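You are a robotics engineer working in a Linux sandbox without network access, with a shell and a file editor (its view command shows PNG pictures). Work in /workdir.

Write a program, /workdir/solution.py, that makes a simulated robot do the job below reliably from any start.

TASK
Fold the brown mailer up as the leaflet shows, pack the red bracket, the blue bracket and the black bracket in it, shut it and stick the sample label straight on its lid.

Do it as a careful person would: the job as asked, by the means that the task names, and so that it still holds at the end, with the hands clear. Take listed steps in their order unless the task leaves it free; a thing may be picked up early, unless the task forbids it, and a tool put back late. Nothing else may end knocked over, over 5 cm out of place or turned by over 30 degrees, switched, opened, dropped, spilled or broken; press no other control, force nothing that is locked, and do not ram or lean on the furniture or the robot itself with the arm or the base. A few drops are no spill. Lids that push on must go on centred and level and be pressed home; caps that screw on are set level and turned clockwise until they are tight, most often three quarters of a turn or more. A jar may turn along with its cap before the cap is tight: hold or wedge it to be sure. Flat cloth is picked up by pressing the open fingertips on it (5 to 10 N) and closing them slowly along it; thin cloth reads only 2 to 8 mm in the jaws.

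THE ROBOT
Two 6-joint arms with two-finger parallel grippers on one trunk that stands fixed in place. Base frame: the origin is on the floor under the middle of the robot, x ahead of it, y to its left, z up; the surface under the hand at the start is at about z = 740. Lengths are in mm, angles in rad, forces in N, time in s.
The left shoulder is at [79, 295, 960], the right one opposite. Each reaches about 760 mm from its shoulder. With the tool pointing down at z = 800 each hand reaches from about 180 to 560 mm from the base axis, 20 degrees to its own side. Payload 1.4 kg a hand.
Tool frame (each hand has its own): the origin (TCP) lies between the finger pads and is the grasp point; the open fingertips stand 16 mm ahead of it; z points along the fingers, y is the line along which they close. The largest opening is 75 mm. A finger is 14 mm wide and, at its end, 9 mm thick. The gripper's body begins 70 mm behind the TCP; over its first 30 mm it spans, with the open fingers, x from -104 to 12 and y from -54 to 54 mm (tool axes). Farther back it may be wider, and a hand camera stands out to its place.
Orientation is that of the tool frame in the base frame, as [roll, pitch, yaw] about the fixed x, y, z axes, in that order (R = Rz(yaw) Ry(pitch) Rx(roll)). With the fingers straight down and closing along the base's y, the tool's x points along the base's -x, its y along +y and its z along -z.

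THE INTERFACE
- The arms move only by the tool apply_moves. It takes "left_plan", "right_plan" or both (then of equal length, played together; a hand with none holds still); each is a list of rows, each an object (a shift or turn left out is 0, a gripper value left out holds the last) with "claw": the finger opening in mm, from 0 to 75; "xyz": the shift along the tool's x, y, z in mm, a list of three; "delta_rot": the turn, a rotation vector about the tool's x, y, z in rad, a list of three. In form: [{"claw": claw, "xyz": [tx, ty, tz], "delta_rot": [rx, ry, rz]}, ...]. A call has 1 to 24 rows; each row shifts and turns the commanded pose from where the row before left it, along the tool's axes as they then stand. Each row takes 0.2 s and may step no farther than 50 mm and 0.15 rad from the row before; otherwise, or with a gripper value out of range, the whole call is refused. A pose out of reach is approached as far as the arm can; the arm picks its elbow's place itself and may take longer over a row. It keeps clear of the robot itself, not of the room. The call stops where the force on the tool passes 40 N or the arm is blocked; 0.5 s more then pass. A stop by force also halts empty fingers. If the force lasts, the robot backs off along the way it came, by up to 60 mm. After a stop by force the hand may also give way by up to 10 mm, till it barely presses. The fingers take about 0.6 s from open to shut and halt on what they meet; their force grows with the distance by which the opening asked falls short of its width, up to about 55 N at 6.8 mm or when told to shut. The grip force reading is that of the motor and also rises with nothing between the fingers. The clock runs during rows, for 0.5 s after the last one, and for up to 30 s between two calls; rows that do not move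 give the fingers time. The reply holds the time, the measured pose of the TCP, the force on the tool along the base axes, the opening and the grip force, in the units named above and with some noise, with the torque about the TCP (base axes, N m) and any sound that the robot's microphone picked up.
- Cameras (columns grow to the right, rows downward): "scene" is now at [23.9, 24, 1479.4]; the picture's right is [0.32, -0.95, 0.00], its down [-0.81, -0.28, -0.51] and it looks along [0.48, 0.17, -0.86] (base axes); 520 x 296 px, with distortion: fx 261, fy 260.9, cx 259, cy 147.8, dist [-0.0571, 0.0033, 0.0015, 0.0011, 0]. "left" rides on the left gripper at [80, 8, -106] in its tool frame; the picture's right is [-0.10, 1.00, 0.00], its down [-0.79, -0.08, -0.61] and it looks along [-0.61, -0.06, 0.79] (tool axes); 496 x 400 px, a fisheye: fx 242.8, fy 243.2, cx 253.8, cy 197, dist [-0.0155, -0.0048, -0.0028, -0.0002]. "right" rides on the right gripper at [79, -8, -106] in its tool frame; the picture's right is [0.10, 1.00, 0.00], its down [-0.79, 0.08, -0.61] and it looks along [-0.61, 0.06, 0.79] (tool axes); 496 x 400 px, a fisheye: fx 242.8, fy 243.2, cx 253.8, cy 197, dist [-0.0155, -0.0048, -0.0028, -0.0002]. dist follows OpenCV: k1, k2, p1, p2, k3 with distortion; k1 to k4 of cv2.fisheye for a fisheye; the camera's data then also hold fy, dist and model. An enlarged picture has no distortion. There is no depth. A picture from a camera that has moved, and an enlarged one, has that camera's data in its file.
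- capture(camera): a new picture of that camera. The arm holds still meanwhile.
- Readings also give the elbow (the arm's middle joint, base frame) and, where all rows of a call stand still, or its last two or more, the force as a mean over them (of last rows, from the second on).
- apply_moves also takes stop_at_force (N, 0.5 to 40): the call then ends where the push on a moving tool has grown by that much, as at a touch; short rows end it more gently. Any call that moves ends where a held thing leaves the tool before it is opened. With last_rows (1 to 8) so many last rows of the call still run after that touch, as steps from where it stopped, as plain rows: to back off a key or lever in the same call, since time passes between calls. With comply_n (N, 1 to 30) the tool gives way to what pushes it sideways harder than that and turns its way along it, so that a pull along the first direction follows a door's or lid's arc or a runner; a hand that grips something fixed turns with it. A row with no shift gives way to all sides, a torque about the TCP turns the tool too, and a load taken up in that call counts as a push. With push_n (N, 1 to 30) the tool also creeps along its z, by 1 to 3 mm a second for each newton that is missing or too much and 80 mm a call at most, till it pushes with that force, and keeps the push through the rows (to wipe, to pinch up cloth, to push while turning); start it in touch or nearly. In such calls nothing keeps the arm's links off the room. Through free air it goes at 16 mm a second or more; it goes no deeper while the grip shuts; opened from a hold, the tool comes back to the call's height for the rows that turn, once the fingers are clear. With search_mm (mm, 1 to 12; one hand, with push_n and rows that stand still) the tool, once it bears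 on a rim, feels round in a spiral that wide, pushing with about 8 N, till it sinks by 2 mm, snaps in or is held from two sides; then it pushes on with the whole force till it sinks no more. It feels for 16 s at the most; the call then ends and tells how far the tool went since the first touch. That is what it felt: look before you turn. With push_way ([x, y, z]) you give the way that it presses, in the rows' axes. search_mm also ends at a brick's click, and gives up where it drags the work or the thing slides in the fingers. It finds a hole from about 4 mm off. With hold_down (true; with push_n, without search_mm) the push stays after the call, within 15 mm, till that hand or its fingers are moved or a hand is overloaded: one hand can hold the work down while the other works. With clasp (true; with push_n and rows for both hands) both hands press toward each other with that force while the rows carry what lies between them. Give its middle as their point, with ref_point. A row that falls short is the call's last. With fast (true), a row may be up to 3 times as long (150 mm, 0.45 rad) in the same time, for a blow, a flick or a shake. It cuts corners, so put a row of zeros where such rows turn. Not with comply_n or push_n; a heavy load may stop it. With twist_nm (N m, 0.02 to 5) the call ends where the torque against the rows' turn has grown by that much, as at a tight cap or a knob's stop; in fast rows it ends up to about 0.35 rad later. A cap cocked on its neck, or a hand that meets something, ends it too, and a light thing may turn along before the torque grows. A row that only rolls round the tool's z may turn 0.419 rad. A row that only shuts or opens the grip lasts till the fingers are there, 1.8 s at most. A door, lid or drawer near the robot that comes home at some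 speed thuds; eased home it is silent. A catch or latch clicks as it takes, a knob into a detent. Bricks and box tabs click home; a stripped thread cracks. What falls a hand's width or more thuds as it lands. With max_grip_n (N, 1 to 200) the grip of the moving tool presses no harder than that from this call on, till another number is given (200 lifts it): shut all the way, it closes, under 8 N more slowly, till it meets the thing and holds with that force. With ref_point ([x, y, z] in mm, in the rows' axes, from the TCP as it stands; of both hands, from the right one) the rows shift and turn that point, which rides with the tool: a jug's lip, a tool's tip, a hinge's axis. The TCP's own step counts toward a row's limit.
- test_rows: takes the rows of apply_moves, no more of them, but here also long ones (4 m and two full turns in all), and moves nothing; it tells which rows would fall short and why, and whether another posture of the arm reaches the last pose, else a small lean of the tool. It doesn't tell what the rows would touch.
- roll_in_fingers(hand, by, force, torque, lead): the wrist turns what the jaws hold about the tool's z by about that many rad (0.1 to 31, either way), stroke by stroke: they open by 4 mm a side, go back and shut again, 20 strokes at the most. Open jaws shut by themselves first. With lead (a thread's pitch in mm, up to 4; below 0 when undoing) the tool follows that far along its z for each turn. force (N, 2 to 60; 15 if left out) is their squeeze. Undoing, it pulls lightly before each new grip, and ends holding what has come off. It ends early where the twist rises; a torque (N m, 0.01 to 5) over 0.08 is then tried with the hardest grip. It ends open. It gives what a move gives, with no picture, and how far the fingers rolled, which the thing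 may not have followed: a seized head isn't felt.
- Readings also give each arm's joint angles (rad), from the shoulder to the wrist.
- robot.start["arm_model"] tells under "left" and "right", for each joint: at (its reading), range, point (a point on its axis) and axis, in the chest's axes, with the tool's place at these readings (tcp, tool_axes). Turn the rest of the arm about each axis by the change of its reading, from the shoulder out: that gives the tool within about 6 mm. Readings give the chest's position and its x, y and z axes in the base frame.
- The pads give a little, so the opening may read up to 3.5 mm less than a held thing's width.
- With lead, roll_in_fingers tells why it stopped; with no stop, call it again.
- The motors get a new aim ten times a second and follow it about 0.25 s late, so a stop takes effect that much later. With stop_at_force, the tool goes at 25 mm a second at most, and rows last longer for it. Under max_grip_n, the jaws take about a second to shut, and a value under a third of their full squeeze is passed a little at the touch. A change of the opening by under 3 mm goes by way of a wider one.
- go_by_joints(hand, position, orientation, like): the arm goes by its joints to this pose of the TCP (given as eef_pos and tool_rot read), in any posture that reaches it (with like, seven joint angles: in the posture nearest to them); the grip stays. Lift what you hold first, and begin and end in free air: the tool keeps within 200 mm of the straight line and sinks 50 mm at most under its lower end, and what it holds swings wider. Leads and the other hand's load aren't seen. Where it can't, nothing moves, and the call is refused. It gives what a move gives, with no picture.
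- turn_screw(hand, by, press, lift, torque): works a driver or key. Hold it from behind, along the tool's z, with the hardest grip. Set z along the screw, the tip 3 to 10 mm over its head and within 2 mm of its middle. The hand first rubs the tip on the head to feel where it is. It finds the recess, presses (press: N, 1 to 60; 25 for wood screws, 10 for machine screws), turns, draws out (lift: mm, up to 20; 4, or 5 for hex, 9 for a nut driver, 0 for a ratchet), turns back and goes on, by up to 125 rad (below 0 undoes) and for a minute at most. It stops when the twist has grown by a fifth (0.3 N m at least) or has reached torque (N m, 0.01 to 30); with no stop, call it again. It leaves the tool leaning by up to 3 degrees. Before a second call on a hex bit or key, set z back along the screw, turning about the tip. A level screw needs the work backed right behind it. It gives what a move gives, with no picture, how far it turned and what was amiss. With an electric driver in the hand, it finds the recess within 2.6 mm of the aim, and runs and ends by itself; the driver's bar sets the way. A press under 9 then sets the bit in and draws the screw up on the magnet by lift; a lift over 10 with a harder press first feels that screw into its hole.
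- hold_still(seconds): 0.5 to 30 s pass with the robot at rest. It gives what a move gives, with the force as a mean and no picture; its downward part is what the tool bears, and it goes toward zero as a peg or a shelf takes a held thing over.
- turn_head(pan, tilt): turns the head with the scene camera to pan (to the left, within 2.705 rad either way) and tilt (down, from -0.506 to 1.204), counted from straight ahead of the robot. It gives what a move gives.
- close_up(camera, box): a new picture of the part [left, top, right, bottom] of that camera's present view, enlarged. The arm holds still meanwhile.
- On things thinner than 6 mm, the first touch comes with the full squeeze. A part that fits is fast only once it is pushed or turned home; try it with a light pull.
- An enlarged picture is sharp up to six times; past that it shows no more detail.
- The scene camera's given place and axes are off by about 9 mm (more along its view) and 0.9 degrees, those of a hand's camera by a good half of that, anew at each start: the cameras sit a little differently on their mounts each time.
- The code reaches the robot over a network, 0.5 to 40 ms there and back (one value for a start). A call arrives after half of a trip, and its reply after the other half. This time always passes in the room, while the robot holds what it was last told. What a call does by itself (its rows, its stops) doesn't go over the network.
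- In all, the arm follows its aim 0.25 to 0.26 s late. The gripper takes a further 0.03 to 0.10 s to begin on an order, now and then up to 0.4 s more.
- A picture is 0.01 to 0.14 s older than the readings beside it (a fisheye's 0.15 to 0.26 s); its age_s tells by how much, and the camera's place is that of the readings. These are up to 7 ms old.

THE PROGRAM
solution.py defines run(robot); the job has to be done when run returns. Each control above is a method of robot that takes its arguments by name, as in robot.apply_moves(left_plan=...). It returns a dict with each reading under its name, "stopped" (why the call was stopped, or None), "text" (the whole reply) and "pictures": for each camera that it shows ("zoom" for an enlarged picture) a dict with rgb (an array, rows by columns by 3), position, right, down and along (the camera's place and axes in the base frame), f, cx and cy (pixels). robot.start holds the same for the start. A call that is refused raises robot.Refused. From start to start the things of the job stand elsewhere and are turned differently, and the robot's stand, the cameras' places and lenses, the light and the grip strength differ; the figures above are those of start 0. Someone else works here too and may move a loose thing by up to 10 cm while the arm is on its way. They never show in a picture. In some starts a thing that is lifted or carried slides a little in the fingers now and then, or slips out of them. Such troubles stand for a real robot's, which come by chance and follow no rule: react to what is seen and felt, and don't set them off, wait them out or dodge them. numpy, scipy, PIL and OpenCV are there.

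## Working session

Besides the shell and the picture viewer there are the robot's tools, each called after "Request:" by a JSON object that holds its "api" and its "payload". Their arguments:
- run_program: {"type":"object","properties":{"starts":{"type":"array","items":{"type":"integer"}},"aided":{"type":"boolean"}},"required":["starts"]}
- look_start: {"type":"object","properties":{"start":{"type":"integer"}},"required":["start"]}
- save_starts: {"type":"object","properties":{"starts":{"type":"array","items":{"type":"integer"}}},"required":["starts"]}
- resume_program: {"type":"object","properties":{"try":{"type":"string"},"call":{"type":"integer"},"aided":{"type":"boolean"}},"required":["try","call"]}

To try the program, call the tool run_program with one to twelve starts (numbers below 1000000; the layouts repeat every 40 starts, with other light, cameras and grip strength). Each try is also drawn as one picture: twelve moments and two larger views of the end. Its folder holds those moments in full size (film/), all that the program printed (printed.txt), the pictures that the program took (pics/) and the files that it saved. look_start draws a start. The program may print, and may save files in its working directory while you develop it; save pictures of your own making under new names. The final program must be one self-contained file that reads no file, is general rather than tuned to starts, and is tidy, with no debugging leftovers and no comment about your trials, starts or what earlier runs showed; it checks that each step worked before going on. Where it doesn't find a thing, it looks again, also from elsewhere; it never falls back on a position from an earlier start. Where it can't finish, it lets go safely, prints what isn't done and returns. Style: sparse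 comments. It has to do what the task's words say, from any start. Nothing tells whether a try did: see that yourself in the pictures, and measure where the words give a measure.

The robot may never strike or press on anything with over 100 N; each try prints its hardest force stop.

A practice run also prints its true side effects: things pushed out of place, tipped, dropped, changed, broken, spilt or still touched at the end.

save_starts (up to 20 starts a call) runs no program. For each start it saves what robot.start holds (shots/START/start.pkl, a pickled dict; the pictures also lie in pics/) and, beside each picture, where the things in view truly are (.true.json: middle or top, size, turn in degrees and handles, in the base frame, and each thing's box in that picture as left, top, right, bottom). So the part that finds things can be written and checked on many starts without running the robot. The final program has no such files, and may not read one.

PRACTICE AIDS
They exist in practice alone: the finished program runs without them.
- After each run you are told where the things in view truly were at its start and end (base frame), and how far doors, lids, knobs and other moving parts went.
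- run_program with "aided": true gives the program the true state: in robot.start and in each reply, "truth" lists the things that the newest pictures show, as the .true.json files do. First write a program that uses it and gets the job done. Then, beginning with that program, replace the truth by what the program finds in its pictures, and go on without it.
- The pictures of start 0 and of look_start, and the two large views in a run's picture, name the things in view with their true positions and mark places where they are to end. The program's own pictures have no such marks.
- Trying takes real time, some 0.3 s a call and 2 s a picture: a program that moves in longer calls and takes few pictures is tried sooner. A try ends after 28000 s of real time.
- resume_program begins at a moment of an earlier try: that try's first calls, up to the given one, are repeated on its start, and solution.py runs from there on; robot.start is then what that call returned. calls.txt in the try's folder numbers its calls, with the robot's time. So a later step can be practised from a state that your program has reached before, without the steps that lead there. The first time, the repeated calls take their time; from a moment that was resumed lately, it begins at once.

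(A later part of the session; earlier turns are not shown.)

```bash
cd /workdir; cat src/a_base.py src/b_rig.py
```

```text
import cv2
import numpy as np
from scipy.ndimage import map_coordinates
from scipy.optimize import least_squares
from scipy.spatial import ConvexHull
from scipy.spatial.transform import Rotation

TABLE = 740.0
HANDS = ("left", "right")
X, Y, Z = np.eye(3)
rad = np.radians


class Failed(Exception):
    pass


def vec(*a):
    return np.array(a, float)


def unit(v):
    v = np.asarray(v, float)
    return v / np.linalg.norm(v, axis=-1, keepdims=True)


def dot(a, b):
    return (a * b).sum(-1)


def rot(v):
    x, y, z = v
    a = (x * x + y * y + z * z) ** 0.5
    if a < 1e-12:
        return np.eye(3)
    k = np.array([[0, -z, y], [z, 0, -x], [-y, x, 0]]) / a
    return np.eye(3) + np.sin(a) * k + (1 - np.cos(a)) * k @ k


def rotvec(r):
    return Rotation.from_matrix(r).as_rotvec()


def frame(r=np.eye(3), p=(0, 0, 0)):
    t = np.eye(4)
    t[:3, :3], t[:3, 3] = r, p
    return t


def inv(t):
    return frame(t[:3, :3].T, -t[:3, :3].T @ t[:3, 3])


def at(t, p):
    return np.asarray(p, float) @ t[:3, :3].T + t[:3, 3]


def nudge(x):
    return frame(rot(x[3:6]), x[:3])


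def hinge(point, axis, angle):
    r = rot(np.asarray(axis, float) * angle)
    return frame(r, point - r @ point)


def flat(x, y, yaw, z=TABLE):
    return frame(rot(Z * yaw), (x, y, z))


def yaw_of(t):
    return np.arctan2(t[1, 0], t[0, 0])


def wrap(a, period=2 * np.pi):
    return (a + period / 2) % period - period / 2


def blend(a, b, s):
    turn = rot(s * rotvec(b[:3, :3] @ a[:3, :3].T))
    return frame(turn @ a[:3, :3], (1 - s) * a[:3, 3] + s * b[:3, 3])


def gap(a, b):
    return np.linalg.norm(a[:3, 3] - b[:3, 3]), np.linalg.norm(rotvec(a[:3, :3].T @ b[:3, :3]))


def shifted(t, d):
    return frame(t[:3, :3], t[:3, 3] + d)


def read_pose(reply, hand):
    r = Rotation.from_euler("xyz", reply[hand + "_tool_rot"]).as_matrix()
    return frame(r, reply[hand + "_eef_pos"])


# ---------------------------------------------------------------- arms

WRIST = vec(-44, 0, -166.3)
JOINTS = [0, 1, 3, 4, 5, 6]
MASSES = vec(0, 1.4, 1.0, 0.45, 0.4, 0.7)
GIVE = vec(0, 0.00075, 0.0003, 0.0055, 0.007, 0)  # unread bending, rad per N m
SOFT = 1 / vec(80, 80, 80, 10.5, 10, 10)  # the motors' yield, rad per N m
DRAG = vec(2.5, 7, 4, 4, 6, 4.5) / 1000  # how far friction makes each joint trail, rad
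TIP = vec(1, 0, 16)


class Arm:
    """Kinematics. `error` holds the joints' offsets from their readings, then the shoulder's misplacement."""

    def __init__(self, hand, start):
        model = start["arm_model"][hand]
        chest = np.array(start["chest position"], float)
        self.hand = hand
        self.side = 1 if hand == "left" else -1
        self.points = np.array(model["point"])[JOINTS] + chest
        self.axes = unit(np.array(model["axis"])[JOINTS])
        self.zero = np.array(model["at"])[JOINTS]
        self.limits = np.array(model["range"])[JOINTS]
        axes = Rotation.from_matrix(np.array(model["tool_axes"]).T).as_matrix()
        self.tool = frame(axes, model["tcp"] + chest)
        self.error = np.zeros(11)
        self.command = read_pose(start, hand)
        self.claw = 75.0
        self.bias = np.zeros(6)
        self.note(start)
        self.forget()

    def forget(self):
        """Takes where the arm is for where it should be."""
        self.aim, self.want, self.trend, self.push = self.pose, self.q, np.zeros(6), np.zeros(3)

    def note(self, reply):
        self.q = np.array(reply[self.hand + "_joint angles"])[JOINTS]
        self.read = read_pose(reply, self.hand)
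        self.force = np.array(reply[self.hand + "_wrist_force"])
        self.width = reply[self.hand + "_width"]

    def links(self, q):
        t, out = np.eye(4), []
        for p, a, d in zip(self.points, self.axes, q - self.zero):
            t = t @ hinge(p, a, d)
            out.append(t)
        return out

    def fk(self, q):
        return self.links(q)[-1] @ self.tool

    def ik(self, goal):
        """Joint angles for one pose or a stack of them; nan beyond reach."""
        x, y, z, p = np.moveaxis(goal[..., :3, :], -1, 0)
        wrist = p + WRIST[0] * x + WRIST[2] * z - self.points[0] * (1, 1, 0) - self.points[1] * Z
        bearing = np.arctan2(wrist[..., 1], wrist[..., 0])
        out = np.stack([np.cos(bearing), np.sin(bearing), 0 * bearing], -1)
        pitch = np.arctan2(dot(z, out), z[..., 2]) % (2 * np.pi)
        r, h = dot(wrist, out) - 20 - 74 * np.sin(pitch), wrist[..., 2] - 74 * np.cos(pitch)
        upper, fore, crook = 264.0, np.hypot(60, 245), np.arctan2(60, 245)
        with np.errstate(invalid="ignore"):
            elbow = np.arccos((r * r + h * h - upper ** 2 - fore ** 2) / (2 * upper * fore))
        shoulder = np.arctan2(r, h) - np.arctan2(fore * np.sin(elbow), upper + fore * np.cos(elbow))
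        across = np.cos(pitch)[..., None] * out - np.sin(pitch)[..., None] * Z
        return np.stack([-self.side * bearing, shoulder, elbow + crook, pitch - shoulder - elbow - crook,
                         np.arccos(np.clip(-self.side * dot(z, np.cross(Z, out)), -1, 1)),
                         self.side * np.arctan2(dot(y, across), dot(x, across))], -1)

    def margin(self, q):
        return np.nan_to_num(np.minimum(q - self.limits[:, 0], self.limits[:, 1] - q).min(-1), nan=-1)

    def sag(self, q):
        links = self.links(q)
        p = np.array([at(l, p) for l, p in zip(links, self.points)])
        axes = np.array([l[:3, :3] @ a for l, a in zip(links, self.axes)])
        centres = np.array([p[0], (p[1] + p[2]) / 2, (p[2] + p[3]) / 2, p[4], p[5],
                            at(links[-1] @ self.tool, (-40, 0, -90))])
        moments = np.cumsum((MASSES[:, None] * centres)[::-1], 0)[::-1] - np.cumsum(MASSES[::-1])[::-1, None] * p
        return GIVE * 9.81e-3 * (moments[:, 0] * axes[:, 1] - moments[:, 1] * axes[:, 0])

    def shoulder(self, error):
        return frame(p=error[6:9]) @ hinge(self.points[0], (error[9], error[10], 0), 1)

    def truly(self, q, error=None, sag=None):
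        error = self.error if error is None else error
        return self.shoulder(error) @ self.fk(q + error[:6] + (self.sag(q) if sag is None else sag))

    def solve(self, goal):
        """Joint readings that put the tool truly at goal."""
        q = self.ik(inv(self.shoulder(self.error)) @ goal)
        return q - self.error[:6] - (self.sag(q) if q.ndim == 1 else 0)

    def reaches(self, goal, margin=0.04):
        return self.margin(self.solve(goal)) > margin

    def torques(self, q, force):
        links = self.links(q)
        tip = at(links[-1] @ self.tool, TIP)
        return np.array([l[:3, :3] @ a @ np.cross(tip - at(l, p), force)
                         for l, a, p in zip(links, self.axes, self.points)]) / 1000

    def order(self, goal, push):
        """The next pose to command so that the tool is at goal while its tips press with push (N)."""
        q = self.solve(goal)
        if self.margin(q) < 0:
            raise Failed("a pose is out of the %s arm's reach" % self.hand)
        self.trend = np.clip(self.trend + (q - self.want) / 0.004, -1, 1)
        self.aim, self.want, self.push = goal, q, push
        q = q + DRAG * self.trend - self.bias + (SOFT * self.torques(q, push) if push.any() else 0)
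        return self.fk(np.clip(q, *self.limits.T))

    @property
    def pose(self):
        return self.truly(self.q)


# ---------------------------------------------------------------- cameras

def camera_pose(pic):
    axes = np.column_stack([pic["right"], pic["down"], pic["along"]])
    return frame(Rotation.from_matrix(axes).as_matrix(), pic["position"])


def pixels(pic, q):
    x, y, z = q[..., 0], q[..., 1], q[..., 2]
    if pic.get("model") == "fisheye":
        r = np.hypot(x, y) + 1e-9
        th = np.arctan2(r, z)
        s = th * np.polyval(np.r_[pic["dist"][::-1], 1], th * th) / r
        u, v = x * s, y * s
    else:
        u, v = x / np.maximum(z, 1), y / np.maximum(z, 1)
        if pic.get("model") == "radial":
            k1, k2, p1, p2, k3 = pic["dist"]
            r2 = np.minimum(u * u + v * v, 3)
            s = 1 + r2 * (k1 + r2 * (k2 + r2 * k3))
            u, v = (u * s + 2 * p1 * u * v + p2 * (r2 + 2 * u * u),
                    v * s + p1 * (r2 + 2 * v * v) + 2 * p2 * u * v)
    return np.stack([pic["cx"] + pic["f"] * u, pic["cy"] + pic.get("fy", pic["f"]) * v], -1)


def project(pic, cam, points):
    return pixels(pic, at(inv(cam), points))


def sample(image, uv):
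    return map_coordinates(image, [uv[..., 1], uv[..., 0]], order=1, cval=np.nan)


# ---------------------------------------------------------------- the robot

DOWN = np.diag([-1.0, 1.0, -1.0])


class Eye:
    """What a camera's true mount (error[:6]) and lens (error[6:9]) have beyond the given ones."""

    def __init__(self, pic):
        self.pic = {k: v for k, v in pic.items() if k != "rgb"}
        self.tone = bench_tone(pic)
        self.nominal = np.eye(4)
        self.error = np.zeros(9)
        self.tips = [None, None]

    def corrected(self, pic, error=None):
        scale, du, dv = (self.error if error is None else error)[6:9]
        zoom = pic["f"] / self.pic["f"]
        return dict(pic, f=pic["f"] * (1 + scale), fy=pic.get("fy", pic["f"]) * (1 + scale),
                    cx=pic["cx"] + du * zoom, cy=pic["cy"] + dv * zoom)


class Rig:
    """Moves both hands along true poses and keeps track of what they were told."""

    def __init__(self, robot):
        self.robot = robot
        self.arms = {h: Arm(h, robot.start) for h in HANDS}
        self.last = robot.start
        self.eyes = {name: Eye(pic) for name, pic in robot.start["pictures"].items()}
        for hand, arm in self.arms.items():
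            self.eyes[hand].nominal = inv(arm.fk(arm.q)) @ camera_pose(robot.start["pictures"][hand])

    def __getitem__(self, hand):
        return self.arms[hand]

    def call(self, name, **args):
        reply = getattr(self.robot, name)(**args)
        if "left_eef_pos" in reply:
            self.last = reply
            for arm in self.arms.values():
                arm.note(reply)
        return reply

    def play(self, paths, **options):
        """paths: hand -> [(commanded pose, opening)], one row each. Returns why it stopped."""
        count = max(len(p) for p in paths.values())
        for first in range(0, count, 24):
            plans, ends = {}, {}
            for hand, path in paths.items():
                here, rows = self[hand].command, []
                for k in range(first, min(first + 24, count)):
                    pose, claw = path[min(k, len(path) - 1)]
                    step = inv(here) @ pose
                    shift, turn = step[:3, 3].round(1), rotvec(step[:3, :3]).round(3)
                    rows.append({"xyz": shift.tolist(), "delta_rot": turn.tolist(),
                                 "claw": float(np.clip(claw, 0, 75))})
                    here = here @ frame(rot(turn), shift)
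                plans[hand + "_plan"], ends[hand] = rows, (here, claw)
            reply = self.call("apply_moves", **plans, **options)
            for hand, (pose, claw) in ends.items():
                arm = self[hand]
                arm.command, arm.claw = pose, claw
                if reply["stopped"]:
                    arm.command = arm.read
                    arm.forget()
            if reply["stopped"]:
                return reply["stopped"]
        return None

    def move(self, step=25.0, turn=0.12, rest=0, options=None, **ways):
        """ways: hand -> leg or legs; a leg is a true pose, or (pose, opening), or (pose, opening, push)."""
        ways = {h: w if isinstance(w, list) else [w] for h, w in ways.items()}
        paths = {h: [] for h in ways}
        here = {h: (self[h].aim, self[h].claw, self[h].push) for h in ways}
        for k in range(max(map(len, ways.values()))):
            goals = {}
            for hand, way in ways.items():
                leg = way[min(k, len(way) - 1)]
                leg = leg if isinstance(leg, tuple) else (leg,)
                goals[hand] = leg + (None, here[hand][1], np.zeros(3))[len(leg):]
            count = int(np.ceil(max(max(*np.divide(gap(here[h][0], goals[h][0]), (step, turn)), 1,
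                                        np.linalg.norm(goals[h][2] - here[h][2]) / 4) for h in ways)))
            for hand in ways:
                (a, ca, fa), (b, cb, fb) = here[hand], goals[hand]
                paths[hand] += [(self[hand].order(blend(a, b, s), fa + s * (fb - fa)), ca + s * (cb - ca))
                                for s in np.arange(1, count + 1) / count]
            here = goals
        for path in paths.values():
            path += [path[-1]] * rest
        return self.play(paths, **(options or {}))

    def settle(self, hand):
        """After a move through free air: allows for where the arm has come to rest."""
        arm = self[hand]
        arm.bias = np.clip(arm.bias + 0.8 * (arm.q - arm.want), -0.025, 0.025)

    def jump(self, hand, pose):
        arm = self[hand]
        q = arm.solve(pose)
        order = arm.fk(q)
        self.call("go_by_joints", hand=hand, position=order[:3, 3].tolist(),
                  orientation=Rotation.from_matrix(order[:3, :3]).as_euler("xyz").tolist(),
                  like=np.insert(q, 2, 0).tolist())
        arm.command = order
        arm.forget()

    def grip(self, rest=0, options=None, **claws):
        return self.play({h: [(self[h].command, c)] * (1 + rest) for h, c in claws.items()}, **(options or {}))

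    def look(self, camera, box=None):
        if box is None:
            pic = self.call("capture", camera=camera)["pictures"][camera]
        else:
            pic = self.call("close_up", camera=camera, box=[int(b) for b in box])["pictures"]["zoom"]
        eye = self.eyes[camera]
        base = camera_pose(pic) if camera == "scene" else self[camera].pose @ eye.nominal
        view = View(eye.corrected(pic), base @ nudge(eye.error), eye.tone)
        view.raw = pic
        return view


def heading(angle):
    return vec(np.cos(angle), np.sin(angle), 0)


def attitude(camera, toward=0, tilt=0):
    """Fingers down with the camera standing out to one bearing, then pointed toward another (degrees)."""
    return rot(np.cross(-Z, heading(rad(toward))) * rad(tilt)) @ rot(Z * rad(camera - 180)) @ DOWN


def tip_at(r, point, tip=TIP):
    return frame(r, point - r @ tip)
```

```bash
cd /workdir; cat src/c_box.py src/f_plan.py exp/lib.py exp/dev.py exp/guard.py exp/off.py
```

```text
# ---------------------------------------------------------------- the mailer

CARD = 3.0
MID = CARD / 2
WALL_X, WALL_Y, EAR_X, WING_X = 93.4, 56.6, 90.2, 82.6
TOP_X, INNER_X, END_X = 151.4, 158.2, 213.8
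LID_Y, TUCK_Y, END_Y = 114.5, 224.6, 277.0
SIDES = {"left": -1, "right": 1}


def both(half):
    return np.array(half + [(-x, y) for x, y in half[::-1] if x], float)


class Panel:
    """One stiff piece of the blank. Its frame sits on its crease, with x pointing across it and z inward."""

    def __init__(self, parent, origin, bearing, outline):
        self.parent = parent
        self.seat = flat(*origin, rad(bearing), MID)
        outline = np.array(outline, float)
        area = np.sum(outline[:, 0] * np.roll(outline[:, 1], -1) - outline[:, 1] * np.roll(outline[:, 0], -1))
        outline = outline if area > 0 else outline[::-1]
        self.outline = at(inv(self.seat), np.c_[outline, np.full(len(outline), MID)])
        self.length = self.outline[:, 0].max()
        corners = self.outline[:, :2].astype(np.float32)
        grid = np.mgrid[4:self.length:8, -96:97:8].reshape(2, -1).T
        inside = [p for p in grid if cv2.pointPolygonTest(corners, tuple(map(float, p)), True) > 3]
        rim = [a + (b - a) * s for a, b in zip(corners, np.roll(corners, -1, 0))
               for s in np.arange(0, 1, 1 / np.ceil(np.linalg.norm(b - a) / 6))]
        self.points = np.pad(np.array(rim + inside), ((0, 0), (0, 1)))


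def cut_panels():
    notch = [(0, -103.3), (5.5, -104.8), (9.5, -108.8), (11, -114.3)]
    ear = vec((90.2, 60), (138, 60), (142, 64), (142, 96.8), (117.5, 110.8), (90.2, 112.5))
    wing = vec((82.6, 117.7), (92.3, 119.2), (102.6, 125.6), (114.7, 138.7), (130.8, 164.3), (130.8, 201.2),
               (82.6, 217.6))
    tuck = [(77.1, TUCK_Y), (77.1, 253), (76.1, 260.7), (72.2, 268.4), (64.7, 274.5), (54.5, END_Y)]
    inner = [(53.9, INNER_X), (50.8, END_X), (41, END_X), (39.5, 216.5), (20, 216.5), (18.5, END_X)]
    panels = {
        "base": Panel(None, (0, 0), 0, both([(WALL_X, -WALL_Y), (WALL_X, WALL_Y)])),
        "front": Panel("base", (0, -WALL_Y), -90, both(notch + [(EAR_X, -114.3), (EAR_X, -WALL_Y)])),
        "back": Panel("base", (0, WALL_Y), 90, both([(EAR_X, WALL_Y), (EAR_X, LID_Y)])),
        "lid": Panel("back", (0, LID_Y), 90, both([(WING_X, LID_Y), (WING_X, TUCK_Y)])),
        "tuck": Panel("lid", (0, TUCK_Y), 90, both(tuck))}
    for side, s in SIDES.items():
        bearing = 90 - 90 * s
        for name, parent, x, half in (("outer", "base", WALL_X, [(58.2, WALL_X), (58.2, TOP_X)]),
                                      ("top", side + " outer", TOP_X, [(53.9, TOP_X), (53.9, INNER_X)]),
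                                      ("inner", side + " top", INNER_X, inner)):
            panels[side + " " + name] = Panel(parent, (s * x, 0), bearing, both(half)[:, ::-1] * (s, 1))
        panels[side + " front ear"] = Panel("front", (s * EAR_X, -80), bearing, ear * (s, -1))
        panels[side + " back ear"] = Panel("back", (s * EAR_X, 80), bearing, ear * (s, 1))
        panels[side + " wing"] = Panel("lid", (s * WING_X, 182), bearing, wing * (s, 1))
    return panels


PANELS = cut_panels()


def folded(degrees):
    return frame(rot(-Y * rad(degrees)))


class Box:
    """Where the mailer's base lies and how far each crease is folded, in degrees."""

    def __init__(self, pose, angles=None):
        self.pose = pose
        self.angles = dict(dict.fromkeys(list(PANELS)[1:], 0.0), **(angles or {}))

    def crease(self, name):
        """The panel's frame as it would be with its crease flat."""
        panel = PANELS[name]
        if panel.parent is None:
            return self.pose @ panel.seat
        return self.frame(panel.parent) @ inv(PANELS[panel.parent].seat) @ panel.seat

    def frame(self, name):
        return self.crease(name) @ folded(self.angles.get(name, 0))

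    def bent(self, angles):
        return Box(self.pose, dict(self.angles, **angles))

    def moved(self, pose):
        return Box(pose, self.angles)

    def cloud(self, names=PANELS):
        return np.concatenate([at(self.frame(name), PANELS[name].points) for name in names])


# ---------------------------------------------------------------- the hand's bulk

class Block:
    """A convex piece of the hand, from its rectangular sections (z, x from, x to, y from, y to)."""

    def __init__(self, *sections):
        self.corners = np.array([(x, y, z) for z, x0, x1, y0, y1 in sections for x in (x0, x1) for y in (y0, y1)], float)
        self.faces = np.unique(ConvexHull(self.corners).equations.round(5), axis=0)

    def distance(self, points):
        return (points @ self.faces[:, :3].T + self.faces[:, 3]).max(-1)


FINGER = [Block((16, -6, 8, 0, 9), (0, -18, 8, 0, 9), (-32, -45, 8, 0, 16)),
          Block((-32, -45, 8, 0, 16), (-50, -90, 8, 0, 26), (-66, -90, 8, 0, 28))]
BODY = [Block((-58, -92, 10, -44, 44), (-70, -104, 12, -54, 54), (-100, -104, 12, -56, 56), (-126, -100, 10, -56, 56)),
        Block((-96, 0, 100, -28, 28), (-140, 0, 108, -28, 28)),
        Block((-120, -80, -8, -36, 36), (-205, -84, -4, -40, 40))]


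def hand_corners(claw):
    finger = np.concatenate([b.corners for b in FINGER]) + Y * claw / 2
    return np.concatenate([finger, finger * (1, -1, 1)] + [b.corners for b in BODY])


def room(pose, claw, cloud, fingers=True):
    """How far the hand stays from these points."""
    points = at(inv(pose), cloud)
    found = [b.distance(points).min() for b in BODY]
    if fingers:
        points[:, 1] = np.abs(points[:, 1]) - claw / 2
        found += [b.distance(points).min() for b in FINGER]
    return min(found)


def gripping(box, name, point, slant=0, flip=False):
    """The tool's pose with its tips closed on a point of a panel, slanted in its plane toward its y."""
    z = -vec(np.cos(rad(slant)), np.sin(rad(slant)), 0)
    y = -Z if flip else Z
    return box.frame(name) @ tip_at(np.c_[np.cross(y, z), y, z], vec(*point, 0))


# ---------------------------------------------------------------- keeping clear

# Balls (x, y, z, radius) that stand for the hand, the two wrist links and the forearm.
BALLS = [np.array(b, float) for b in (
    [(-6, -3, -77, 19), (-66, 6, -68, 11), (-98, -35, -100, 8), (-100, 35, -98, 6), (-50, -35, -97, 9),
     (-44, 39, -99, 9), (-18, -54, -113, 6), (-12, 35, -97, 8), (-44, 4, -146, 34), (91, 0, -124, 10), (39, 2, -124, 4)],
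    [(-2, 0, 2, 38), (66, 0, -9, 39)],
    [(0, -28, 13, 35), (2, 31, 12, 33), (68, 0, 83, 37), (-29, 0, 37, 9)],
    [(-53, 0, 0, 32), (-121, 0, 0, 29)])]
RADII = np.concatenate(BALLS)[:, 3]


def balls(arm, poses):
    """Where an arm's balls are for a stack of tool poses."""
    q = arm.ik(poses)
    bearing, pitch, fore = -arm.side * q[..., 0], q[..., 1:4].sum(-1), q[..., 1:3].sum(-1) - np.arctan2(60, 245)
    out = np.stack([np.cos(bearing), np.sin(bearing), 0 * bearing], -1)
    pivot = np.cross(Z, out)
    link = np.sin(pitch)[..., None] * out + np.cos(pitch)[..., None] * Z
    along = np.sin(fore)[..., None] * out + np.cos(fore)[..., None] * Z
    swing = np.cross(link, pivot)
    x, y, z, p = np.moveaxis(poses[..., :3, :], -1, 0)
    wrist = p + WRIST[0] * x + WRIST[2] * z
    frames = [(p, x, y, z), (wrist, swing, np.cross(z, swing), z),
              (wrist - 74 * link, swing, pivot, link), (wrist - 74 * link, along, pivot, np.cross(along, pivot))]
    return np.concatenate([o[..., None, :] + b[:, :3] @ np.stack(axes, -2) for b, (o, *axes) in zip(BALLS, frames)], -2)


def apart(a, b):
    """The least gap between each of the arm postures a and all of the postures b."""
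    b, radii = b.reshape(-1, 3), np.tile(RADII, b.size // 3 // len(RADII))
    squares = (a * a).sum(-1)[..., None] + (b * b).sum(-1) - 2 * a @ b.T
    return ((np.sqrt(np.maximum(squares, 0)) - radii).min(-1) - RADII).min(-1)


def slack(arm, poses):
    """How far the joints stay from their limits, in rad, for a stack of poses."""
    q = arm.solve(poses)
    return np.minimum(arm.margin(q), np.nan_to_num(2.5 - q[..., 2], nan=-1))


def other(hand):
    return HANDS[hand == "left"]


def lifted(arm, pose, height):
    """Joints for a posture that high above a pose, drawn in toward the shoulder as far as need be."""
    inward = unit((arm.points[0] - pose[:3, 3]) * (1, 1, 0))
    q = arm.solve(np.array([shifted(pose, Z * height + inward * s) for s in np.arange(0, 200, 10)]))
    q = q[np.argmax(q[:, 2] > 0.6)]
    return np.clip(q, arm.limits[:, 0] + 0.05, arm.limits[:, 1] - 0.05)


def between(arm, stations, step=30.0):
    """Tool poses along straight joint motions."""
    poses = []
    for a, b in zip(stations, stations[1:]):
        count = int(np.ceil(max(np.abs((b - a) * (450, 450, 350, 280, 280, 280)).max() / step,
                                *np.divide(gap(arm.fk(a), arm.fk(b)), (step, 0.11)), 1)))
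        poses += [arm.truly(a + (b - a) * s) for s in np.arange(1, count + 1) / count]
    return poses


def travel(rig, hand, goal, claw, cloud):
    """Takes a hand through free air, over what is in its way."""
    arm, mate = rig[hand], rig[other(hand)]
    corners, others = hand_corners(max(claw, arm.claw)), balls(mate, mate.pose)
    best = None
    for up, down in ((0, 0), (50, 50), (110, 50), (50, 110), (110, 110), (170, 170), (240, 240)):
        stations = [arm.solve(arm.aim), lifted(arm, arm.aim, up), lifted(arm, goal, down), arm.solve(goal)]
        poses = between(arm, stations if up else stations[::3])
        gaps = np.array([min(room(p, max(claw, arm.claw), cloud), room(p, claw, cloud),
                             at(p, corners)[:, 2].min() - TABLE) for p in poses])
        gaps = np.minimum(gaps, apart(balls(arm, np.array(poses)), others))
        ends = np.minimum(np.arange(len(poses)) + 1, np.arange(len(poses))[::-1])
        score = (gaps - np.minimum(ends * 6, 25)).min()
        if best is None or score > best[0]:
            best = score, poses
        if score > 0:
            break
    rig.move(step=45, turn=0.14, rest=1, **{hand: [(p, claw) for p in best[1]]})
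    rig.settle(hand)
def tips(claw):
    return np.array([(x,s*(claw/2+y),16) for x in(-6,8) for y in(0,9) for s in(-1,1)],float)
def foot(R,claw,point,push=None):
    """pose whose lowest tip corner is at point's height, and whose leading tip face (along push) is at point"""
    t=tips(claw)@R.T
    p=np.array(point,float)-t.mean(0)*(1,1,0)-Z*t[:,2].min()
    if push is not None:
        c=t-t.mean(0); p=p-push*(c@push).max()
    return frame(R,p)
class Dev:
    def __init__(s,robot):
        s.g,s.e=load_state(robot); s.box=Box(s.e['box'],s.e.get('angles'))
    def st(s,tag,cams=('scene',),h='left'):
        g=s.g; s.box=truth_box(g,s.box,cams); A=g[h]
        print(' %-7s#%d'%(tag,g.ncalls),at(inv(s.box.pose)@A.pose,TIP).round(),'w%.0f g%.0f'%(A.width,g.last[h+'_grip_force']),brief(s.box))
    def save(s,name,**k): save_state(s.g,name,box=s.box.pose,angles=s.box.angles,**k)
    def pin(s,h,xy,tilt=20,press=18,claw=75,cam=180,toward=0,z=CARD):
        g=s.g; p=at(s.box.pose,(*xy,z)); b=np.degrees(np.arctan2(*(p-g[h].points[0])[1::-1]))
        R=attitude(b+cam,b+toward,tilt); P=foot(R,claw,p)
        g.move(rest=1,**{h:[(shifted(P,Z*120),claw),shifted(P,Z*12)]}); g.settle(h); g.move(step=4,rest=1,**{h:[P,(P,claw,-press*Z)]})
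        print('pin',g[h].force,(g[h].pose[:3,3]-P[:3,3]).round(1),np.degrees(gap(g[h].pose,P)[1]).round(1)); return P
def turns(v):
    return Rotation.from_rotvec(v.reshape(-1,3)).as_matrix().reshape(v.shape[:-1]+(3,3))
def attitudes(camera,toward,tilt):
    camera,toward,tilt=rad(np.broadcast_arrays(camera,toward,tilt))
    return turns(np.stack([np.sin(toward),-np.cos(toward),0*toward],-1)*tilt[...,None])@turns((camera-np.pi)[...,None]*Z)@DOWN
def feet(R,claw,points):
    t=tips(claw)@R.swapaxes(-1,-2); p=points-t.mean(-2)*(1,1,0)-Z*t[...,2].min(-1)[...,None]
    T=np.zeros(p.shape[:-1]+(4,4)); T[...,:3,:3]=R; T[...,:3,3]=p; T[...,3,3]=1; return T
def best_pin(g,h,box,states,work,spots,claw=50):
    A=g[h]; W=g['left' if h=='right' else 'right']
    a,t,up,k=[v.ravel() for v in np.meshgrid(np.arange(0,360,15),[0,12,22,32,42],[0,180],np.arange(len(spots)))]
    P=box.pose@feet(attitudes(a+up,a,t),claw,np.c_[spots,np.full(len(spots),CARD)][k])
    hc=hand_corners(claw)[np.r_[12:24,36:len(hand_corners(0))]]; hc=hc[hc[:,2]<-10]
    floor=(P[:,2,:3]@hc.T).min(1)+P[:,2,3]-TABLE
    ok=(slack(A,P)>0.08)&(floor>8); P,a,t,up,k=P[ok],a[ok],t[ok],up[ok],k[ok]
    c=apart(balls(A,P),balls(W,np.array(work)))
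    raised=[b.cloud([n for n in PANELS if at(b.frame(n),PANELS[n].outline)[:,2].max()>TABLE+6] or ['tuck']) for b in states]; cloud=np.concatenate(raised)
    for i in np.argsort(-(np.minimum(c,40)-t*0.1-k*0.3))[:400]:
        if room(P[i],claw,cloud)>6: print('pin',spots[k[i]],'toward',a[i],'tilt',t[i],'cam',up[i],'clear %.0f'%c[i]); return P[i]
    print('NO PIN')
def press(g,h,P,box,claw=50,force=18):
    travel(g,h,shifted(P,Z*15),claw,box.cloud()); g.move(step=4,rest=1,**{h:[P,(P,claw,-force*Z)]})
def felt(A):
    "force the tips exert, from the joints' yield"
    J=np.array([A.torques(A.q,e) for e in np.eye(3)]).T; tau=(A.ik(A.command)+A.bias-A.q)/SOFT
    w=1/(DRAG/SOFT); return np.linalg.lstsq(J*w[:,None],tau*w,rcond=None)[0]
import pickle, base64, zlib
np.set_printoptions(suppress=True,linewidth=200,precision=2)
def save_state(rig,name,**extra):
    d={'arms':{h:a.__dict__ for h,a in rig.arms.items()},'eyes':{h:a.__dict__ for h,a in rig.eyes.items()},'extra':extra,'calls':getattr(rig,'ncalls',0)}
    pickle.dump(d,open(name+'.state','wb')); print('STATE',name,'call',d['calls'])
def load_state(robot):
    d=pickle.loads(zlib.decompress(base64.b64decode(STATE)))
    g=Rig.__new__(Rig); g.robot=robot; g.last=robot.start; g.arms={}; g.eyes={}; g.ncalls=d['calls']
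    for h,v in d['arms'].items(): g.arms[h]=Arm.__new__(Arm); g.arms[h].__dict__.update(v); 'bias' in v or (setattr(g.arms[h],'bias',np.zeros(6)),g.arms[h].forget())
    for h,v in d['eyes'].items(): g.eyes[h]=Eye.__new__(Eye); g.eyes[h].__dict__.update(v)
    return g,d['extra']
_call=Rig.call
def _counted(self,name,**a):
    self.ncalls=getattr(self,'ncalls',0)+1
    r=_call(self,name,**a)
    odd=[l for l in r['text'].split('\n') if not l.startswith(('clock','left_','right_','chest','head pan','taken','stops so far')) and 'joints allow' not in l and 'times; it has' not in l]
    if odd or r['stopped']: print('  [%d]'%self.ncalls,r['stopped'],odd)
    if 'truth' in r: self.truth=r['truth']
    return r
Rig.call=_counted
def angles(g):
    out={}
    for t in getattr(g,'truth',[]):
        if 'now' in t: out[''.join(w[0] for w in t['name'].split()[2:])]=t['now']
        if t['name']=='brown mailer': out['box']=(t['centre'],t['yaw'],t['tilt'])
    return out
def show(g,tag='',cam='scene',B=None,pts=None):
    if B is not None and cam=='scene':
        p=at(B,np.array([[x,y,z] for x in(-220,220) for y in(-130,230) for z in (0,60)]) if pts is None else pts)
        g.look('scene',zoom_box(g,p))
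    else: g.look(cam)
    print(tag,'#%d'%g.ncalls,' '.join('%s=%s'%kv for kv in angles(g).items() if kv[0]=='box' or abs(kv[1])>0.5))
def rel(g,h,B,tip=None):
    return at(inv(B)@g[h].pose,TIP if tip is None else tip), B[:3,:3].T@g[h].force
NAMES={'front wall':'front','back wall':'back','lid':'lid','tuck':'tuck','tuck flap':'tuck','lid tuck':'tuck'}
for _s in SIDES: NAMES.update({_s+' outer wall':_s+' outer',_s+' wall top':_s+' top',_s+' inner wall':_s+' inner',_s+' front ear':_s+' front ear',_s+' back ear':_s+' back ear',_s+' lid wing':_s+' wing'})
def truth_box(g,box,cams=('scene',),off=None):
    """box updated from the truth of fresh pictures"""
    ang=dict(box.angles); pose=box.pose; tilt=0
    for c in cams:
        g.look(c); piv={}
        for t in g.truth:
            n=t['name'].replace('brown mailer ','')
            if 'now' in t and n in NAMES: ang[NAMES[n]]=t['now']; piv[NAMES[n]]=t
            elif 'now' in t and 'mailer' in t['name']: print('??',n)
            if t['name']=='brown mailer':
                o=getattr(g,'off',vec(2,1,0.4)) if off is None else off
                pose=flat(t['centre'][0]+o[0],t['centre'][1]+o[1],rad(t['yaw']+o[2])); tilt=t['tilt']; z=t['centre'][2]
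    b=Box(pose,ang); b.tilt=tilt
    return b
def brief(b):
    sh=lambda n:''.join(w[0] for w in n.split()) if ' ' in n else n
    return '(%.0f %.0f %.0f t%d) '%(*b.pose[:2,3],np.degrees(yaw_of(b.pose)),getattr(b,'tilt',0))+' '.join('%s=%.0f'%(sh(k),v) for k,v in b.angles.items() if abs(v)>1.5)
def clear(g,l,r):
    return float(apart(balls(g['left'],l[None]),balls(g['right'],r[None]))[0])
# offline: exec(open('exp/off.py').read()); g,e=offline('runs/008_start6/cal.state')
import glob,base64,zlib,types
for _p in sorted(glob.glob('/workdir/src/[a-y]_*.py'))+['/workdir/exp/dev.py','/workdir/exp/guard.py']: exec(open(_p).read())
def offline(path):
    global STATE
    STATE=base64.b64encode(zlib.compress(open(path,'rb').read()))
    return load_state(types.SimpleNamespace(start={}))
def reachmap(A,poses,rs=range(260,621,30),yaws=range(-180,180,15),m=0.05):
    """poses in box frame (z from table). rows r of box centre, cols yaw relative to radial"""
    P=np.array(poses); print('     '+''.join('%-4d'%y if y%45==0 else '' if y%45==15 else '  ' for y in yaws))
    for r in rs:
        T=np.array([flat(60+r,A.side*300,rad(y)) for y in yaws])
        q=A.ik(T[:,None]@P); mg=A.margin(q); mg=np.where(q[...,2]>2.45,-1,mg).min(1)
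        print('%4d '%r+''.join('# ' if v>m else '. ' for v in mg))
def audit(steps,held=()):
    for b,p,c in steps:
        rest=[n for n in PANELS if n not in held]
        d={n:min(room(p,c,b.cloud([n]),n not in held),99) for n in PANELS}
        w=min(d,key=d.get); u=-p[:3,2]
        print('  tilt %3.0f az %4.0f cam %4.0f tip %s floor %4.0f body %4.0f  %s %.0f'%(np.degrees(np.arccos(u[2])),np.degrees(np.arctan2(-u[1],-u[0])),np.degrees(np.arctan2(p[1,0],p[0,0])),at(p,TIP).round(),at(p,hand_corners(c))[:,2].min(),at(p,hand_corners(c)[48:])[:,2].min(),w,d[w]))
```

```bash
cd /workdir; cat src/d_see.py src/e_cal.py; cat exp/e3.py
```

```text
OUTLINE = both([
    (0, -103.3), (5.5, -104.8), (9.5, -108.8), (11, -114.3), (90.2, -114.3), (90.2, -112.5), (117.5, -110.8),
    (142, -96.8), (142, -64), (138, -60), (142, -58.2), (151.4, -58.2), (151.4, -53.9), (213.8, -50.8),
    (213.8, -41), (216, -39.5), (216, -20), (213.8, -18.5), (213.8, 18.5), (216, 20), (216, 39.5), (213.8, 41),
    (213.8, 50.8), (151.4, 53.9), (151.4, 58.2), (142, 58.2), (138, 60), (142, 64), (142, 96.8), (117.5, 110.8),
    (90.2, 112.5), (90.2, 114.5), (92.3, 119.2), (102.6, 125.6), (114.7, 138.7), (130.8, 164.3), (130.8, 201.2),
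    (82.6, 217.6), (82.6, 224.6), (77.1, 224.6), (77.1, 253), (76.1, 260.7), (72.2, 268.4), (64.7, 274.5),
    (54.5, 277)])


def edge_points(poly, step=5.0, shortest=7.0):
    """Points along a counter-clockwise outline, and the outward normals there."""
    points, normals = [], []
    for a, b in zip(poly, np.roll(poly, -1, 0)):
        length = np.linalg.norm(b - a)
        if length >= shortest:
            t = (b - a) / length
            count = max(1, int(length / step))
            for s in 2 + (length - 4) * (np.arange(count) + 0.5) / count:
                points.append([*(a + t * s), 0])
                normals.append([t[1], -t[0], 0])
    return np.array(points), np.array(normals)


# ---------------------------------------------------------------- seeing

class View:
    """A picture, its camera's believed pose, and how like card or bench each pixel is."""

    def __init__(self, pic, cam, tone):
        self.pic, self.cam = pic, cam
        f = np.log(pic["rgb"].astype(np.float32) + 4)
        self.red = f[..., 0] - f[..., 1] - tone[0]
        self.blue = f[..., 2] - f[..., 1] - tone[1]
        self.light = pic["rgb"].mean(-1, dtype=np.float32) / tone[2]
        self.card = (self.red - 1.5 * self.blue) / 0.5
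        self.green = 1 - (self.red + 0.583 * self.blue) / 0.292

    def px(self, points):
        return project(self.pic, self.cam, points)


def bench_tone(pic):
    rgb = cv2.blur(pic["rgb"].astype(np.float32), (3, 3))
    f = np.log(rgb + 4)
    u, v = f[..., 0] - f[..., 1], f[..., 2] - f[..., 1]
    ok = (rgb[..., 1] > 70) & (u < -0.08) & (u > -0.6) & (v < 0) & (v > -0.45) & (u + v < -0.24)
    return np.median(u[ok]), np.median(v[ok]), np.median(rgb[ok].mean(-1))


def plan_grid(z, cell, xs=(100, 900), ys=(-600, 700)):
    gx, gy = np.meshgrid(np.arange(*xs, cell), np.arange(*ys, cell), indexing="ij")
    return np.stack([gx, gy, np.full(gx.shape, z)], -1)


def find_blank(view):
    """Rough pose of the flat blank in a scene view, and how well it fits (0 to 1)."""
    cell, half = 4.0, 62
    grid = plan_grid(TABLE + CARD, cell)
    uv = view.px(grid)
    light = np.nan_to_num(sample(view.light, uv))
    card = np.nan_to_num(sample(view.card, uv))
    is_card = (card > 0.55) & (card < 1.7) & (light > 0.55)
    is_bench = (np.nan_to_num(sample(view.green, uv)) > 0.55) & (light > 0.5)
    vote = is_card.astype(np.float32) - is_bench
    middle, best = vec(0, 70), (-np.inf,)
    for yaw in rad(np.arange(0, 360, 3)):
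        poly = (OUTLINE - middle) @ rot(Z * yaw)[:2, :2].T / cell + half
        inside = cv2.fillPoly(np.zeros((2 * half + 1,) * 2, np.uint8), [np.rint(poly[:, ::-1]).astype(np.int32)], 1)
        ring = cv2.dilate(inside, np.ones((9, 9), np.uint8)) - inside
        kernel = inside.astype(np.float32) - ring
        score = cv2.filter2D(vote, -1, kernel, borderType=cv2.BORDER_CONSTANT) / np.abs(kernel).sum()
        k = np.unravel_index(score.argmax(), score.shape)
        if score[k] > best[0]:
            best = score[k], grid[k], yaw
    score, p, yaw = best
    return flat(p[0], p[1], yaw) @ frame(p=(0, -middle[1], 0)), score


def card_edges(view, uv, normal, reach):
    """How far along each normal the card gives way to the bench, or nan."""
    s = np.arange(-reach - 3, reach + 3.1, 0.5)
    line = uv[:, None] + s[:, None] * normal[:, None]
    red, card = sample(view.red, line), sample(view.card, line)
    green, light = sample(view.green, line), sample(view.light, line)
    inner, outer = slice(0, -13), slice(13, None)
    middle = (red[:, inner] + red[:, outer]) / 2
    here, ahead = red[:, 6:-7], red[:, 7:-6]
    ok = ((here > middle) & (ahead <= middle) & (card[:, inner] > 0.6) & (green[:, outer] > 0.6)
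          & (light[:, inner] > 0.45) & (light[:, outer] > 0.45))
    where = np.where(ok, s[6:-7] + 0.5 * (here - middle) / np.maximum(here - ahead, 1e-6), np.inf)
    found = where[np.arange(len(uv)), np.abs(where).argmin(1)]
    return np.where(np.isfinite(found), found, np.nan)


def image_normals(view, cam, points, tangents, outward):
    uv = project(view.pic, cam, points)
    t = unit(project(view.pic, cam, points + tangents) - uv + 1e-9)
    n = np.c_[t[:, 1], -t[:, 0]]
    return uv, n * np.sign(((project(view.pic, cam, points + outward) - uv) * n).sum(1))[:, None]


def sight_blank(view, blank, reaches=(24, 14, 7, 4, 3)):
    """Matches the flat blank's outline: its points, their outward normals, their pixels and the normals there."""
    points, outward = edge_points(OUTLINE)
    start = inv(blank) @ view.cam
    facing = ((start[:3, 3] - points) * outward).sum(1) > 0
    points[:, 2] = np.where(facing, MID, CARD)
    x = np.zeros(6)
    for reach in reaches:
        uv, n = image_normals(view, start @ nudge(x), points, np.cross(Z, outward), outward)
        d = card_edges(view, uv, n, reach)
        ok = np.isfinite(d)
        if ok.sum() < 60:
            return None
        seen = uv[ok] + n[ok] * d[ok, None]

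        def misfit(x):
            off = ((project(view.pic, start @ nudge(x), points[ok]) - seen) * n[ok]).sum(1)
            return np.r_[off, x[:3] / 40, x[3:] / 0.2]

        fit = least_squares(misfit, x, loss="soft_l1", f_scale=reach / 8, x_scale=[1, 1, 1, .004, .004, .004])
        x = fit.x
    if np.median(np.abs(fit.fun)) > 0.9:
        return None
    return {"points": points[ok], "seen": seen, "normal": n[ok], "cam": start @ nudge(x), "pic": view.pic}


def find_tip(pic, light, guess):
    """The topmost point of the dark finger near a guessed pixel."""
    u0, v0 = int(guess[0]) - 24, int(guess[1]) - 24
    patch = cv2.resize(light[v0:v0 + 64, u0:u0 + 48], None, fx=4, fy=4, interpolation=cv2.INTER_CUBIC)
    level = (np.percentile(patch, 8) + np.median(patch[:64])) / 2
    _, parts = cv2.connectedComponents((patch < level).astype(np.uint8))
    roots = parts[-1][parts[-1] > 0]
    if not len(roots):
        return None
    v, u = np.nonzero(parts == np.bincount(roots).argmax())
    top = v <= v.min() + 4
    if v.min() == 0 or np.ptp(u[top]) > 28:
        return None
    return vec(u0 + (u[top].mean() + 0.5) / 4 - 0.5, v0 + v.min() / 4 - 0.5)


# ---------------------------------------------------------------- calibration against the flat blank

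TIPS = np.array([[6.2, -39.0, 16.0], [6.2, 39.0, 16.0]])
EYE_SPREAD = vec(4, 4, 8, .008, .008, .008, .01, 1, 1)


def survey_poses(arm, eye, blank, count):
    """Well spread postures from which the hand's camera sees the blank."""
    target = at(blank, (0, 50, 0))
    bearing = np.arctan2(*(target - arm.points[0])[1::-1])
    found = []
    for roll in rad(np.arange(-100, 101, 25)):
        for pitch in rad([-10, 10, 30, 50]):
            for lean in rad([-25, 0, 25]):
                for aside in (-0.25, 0.25):
                    r = rot(Z * bearing) @ rot(-Y * pitch) @ rot(X * lean) @ rot(Z * roll) @ DOWN
                    ray = r @ eye.nominal[:3, :3] @ unit([aside, -0.3, 1])
                    if ray[2] > -0.55:
                        continue
                    place = target + ray * 265 / ray[2] - r @ eye.nominal[:3, 3]
                    pose = frame(r, place)
                    wrist = at(pose, (-44, 0, -150))
                    if not (880 < place[2] < 1000 and -60 < arm.side * wrist[1] + 150 < 540 and place[0] < 560):
                        continue
                    q = arm.solve(pose)
                    if arm.margin(q) > 0.12:
                        found.append((pose, q))
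    chosen = []
    while found and len(chosen) < count:
        apart = [min([np.linalg.norm((q - c) * [2, 1.5, 1.5, 1.5, 1.5, 0.7]) for _, c in chosen], default=-abs(q[5]))
                 for _, q in found]
        chosen.append(found.pop(int(np.argmax(apart))))
    return [pose for pose, q in sorted(chosen, key=lambda c: c[1][5])]


def survey(rig, hand, blank, count):
    sights, lights = [], []
    for pose in survey_poses(rig[hand], rig.eyes[hand], blank, count):
        try:
            rig.jump(hand, pose)
        except rig.robot.Refused:
            continue
        rig.call("hold_still", seconds=0.6)
        view = rig.look(hand)
        sight = sight_blank(view, blank)
        if sight:
            sights.append(dict(sight, pic=view.raw, camera=hand, q=rig[hand].q.copy()))
        lights.append(view.light)
    if lights:
        eye = rig.eyes[hand]
        light = np.percentile(lights, 70, axis=0).astype(np.float32)
        eye.tips = [find_tip(eye.pic, light, project(eye.pic, eye.nominal, tip)) for tip in TIPS]
    return sights


def adjust(rig, placings):
    """Fits joints, cameras and the blank's poses to all sights. placings: [(rough blank pose, sights)]."""
    spread, index = [], {}

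    def add(key, values):
        index[key] = slice(len(spread), len(spread) + len(values))
        spread.extend(values)

    terms = []
    for name in rig.eyes:
        add(name, EYE_SPREAD * (1.5 if name == "scene" else 1))
        add((name, "edge"), [0.7])
    for hand in HANDS:
        add((hand, "joints"), [.015, .008, .008, .03, .035, .04, 4, 4, 3, .01, .015])

    def edge_term(k, blank, sight, key):
        name = sight["camera"]
        eye = rig.eyes[name]
        sag = None if name == "scene" else rig[name].sag(sight["q"])

        def term(x):
            if name == "scene":
                base = camera_pose(sight["pic"])
            else:
                base = rig[name].truly(sight["q"] + x[index[key]], x[index[name, "joints"]], sag) @ eye.nominal
            error, (dx, dy, dyaw) = x[index[name]], x[index[k]]
            uv = project(eye.corrected(sight["pic"], error), base @ nudge(error),
                         at(blank @ flat(dx, dy, dyaw, 0), sight["points"]))
            return (((uv - sight["seen"]) * sight["normal"]).sum(1) + x[index[name, "edge"]]) / 0.6

        return term, [name, (name, "edge"), k] + ([] if name == "scene" else [(name, "joints"), key])

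    def tip_term(hand, tip, seen):
        eye = rig.eyes[hand]

        def term(x):
            error = x[index[hand]]
            return (project(eye.corrected(eye.pic, error), eye.nominal @ nudge(error), tip) - seen) / 0.5

        return term, [hand]

    for k, (blank, sights) in enumerate(placings):
        add(k, [50, 50, 0.2])
        for j, sight in enumerate(sights):
            if sight["camera"] != "scene":
                add((k, j), [0.001] * 3 + [0.0015] * 3)
            terms.append(edge_term(k, blank, sight, (k, j)))
    for hand in HANDS:
        terms += [tip_term(hand, tip, seen) for tip, seen in zip(TIPS, rig.eyes[hand].tips) if seen is not None]

    spread = np.array(spread)
    x, basis = np.zeros(len(spread)), np.diag(spread) * 1e-5
    for tolerance in (np.inf, np.inf, 8, 4, 2, 1, 1, 1):
        normal, pull = np.eye(len(x)), x / spread
        for term, keys in terms:
            cols = np.concatenate([np.arange(len(x))[index[key]] for key in keys])
            r = term(x)
            jac = np.array([term(x + basis[c]) - r for c in cols]) / 1e-5
            weighted = jac / (1 + (r / (tolerance * (1 if len(keys) > 1 else 3))) ** 2)
            normal[np.ix_(cols, cols)] += weighted @ jac.T
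            pull[cols] += weighted @ r
        x = x - np.linalg.solve(normal, pull) * spread
    for name, eye in rig.eyes.items():
        eye.error = x[index[name]]
    for hand in HANDS:
        rig[hand].error = x[index[hand, "joints"]]
    misfit = max(np.median(np.abs(term(x))) for term, keys in terms if len(keys) > 1)
    return [blank @ flat(*x[index[k]], 0) for k, (blank, _) in enumerate(placings)], misfit


def zoom_box(rig, points, pad=6):
    """The part of the scene picture that holds these points."""
    eye = rig.eyes["scene"]
    uv = project(eye.corrected(eye.pic), camera_pose(eye.pic) @ nudge(eye.error), points)
    return np.r_[np.maximum(uv.min(0) - pad, 0), np.minimum(uv.max(0) + pad, (519, 295))]


def sight_from_head(rig, blank):
    view = rig.look("scene", zoom_box(rig, at(blank, np.c_[OUTLINE, 0 * OUTLINE[:, 0]]), 12))
    sight = sight_blank(view, blank)
    return [dict(sight, pic=view.raw, camera="scene")] if sight else []


def park(rig, hand):
    rig.jump(hand, frame(rot(Z * -0.0) @ DOWN, (270, rig[hand].side * 370, 1010)))
def run(robot):
    g=Rig(robot)
    for h in HANDS: park(g,h)
    B,sc=find_blank(g.look('scene')); print(B[:2,3],np.degrees(yaw_of(B)),sc)
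    S=sight_from_head(g,B)
    for h in HANDS:
        S+=survey(g,h,B,9); park(g,h)
        print(h,len(S),g.eyes[h].tips)
    pickle.dump((B,S,robot.start,{h:g.eyes[h].tips for h in HANDS}),open('sights.pkl','wb'))
    (B,),mis=adjust(g,[(B,S)])
    print(B[:2,3],np.degrees(yaw_of(B)),mis)
    for h in HANDS: print(h,g[h].error)
    for h,e in g.eyes.items(): print(h,e.error*[1,1,1,57,57,57,100,1,1])
    save_state(g,'cal',box=B)
```

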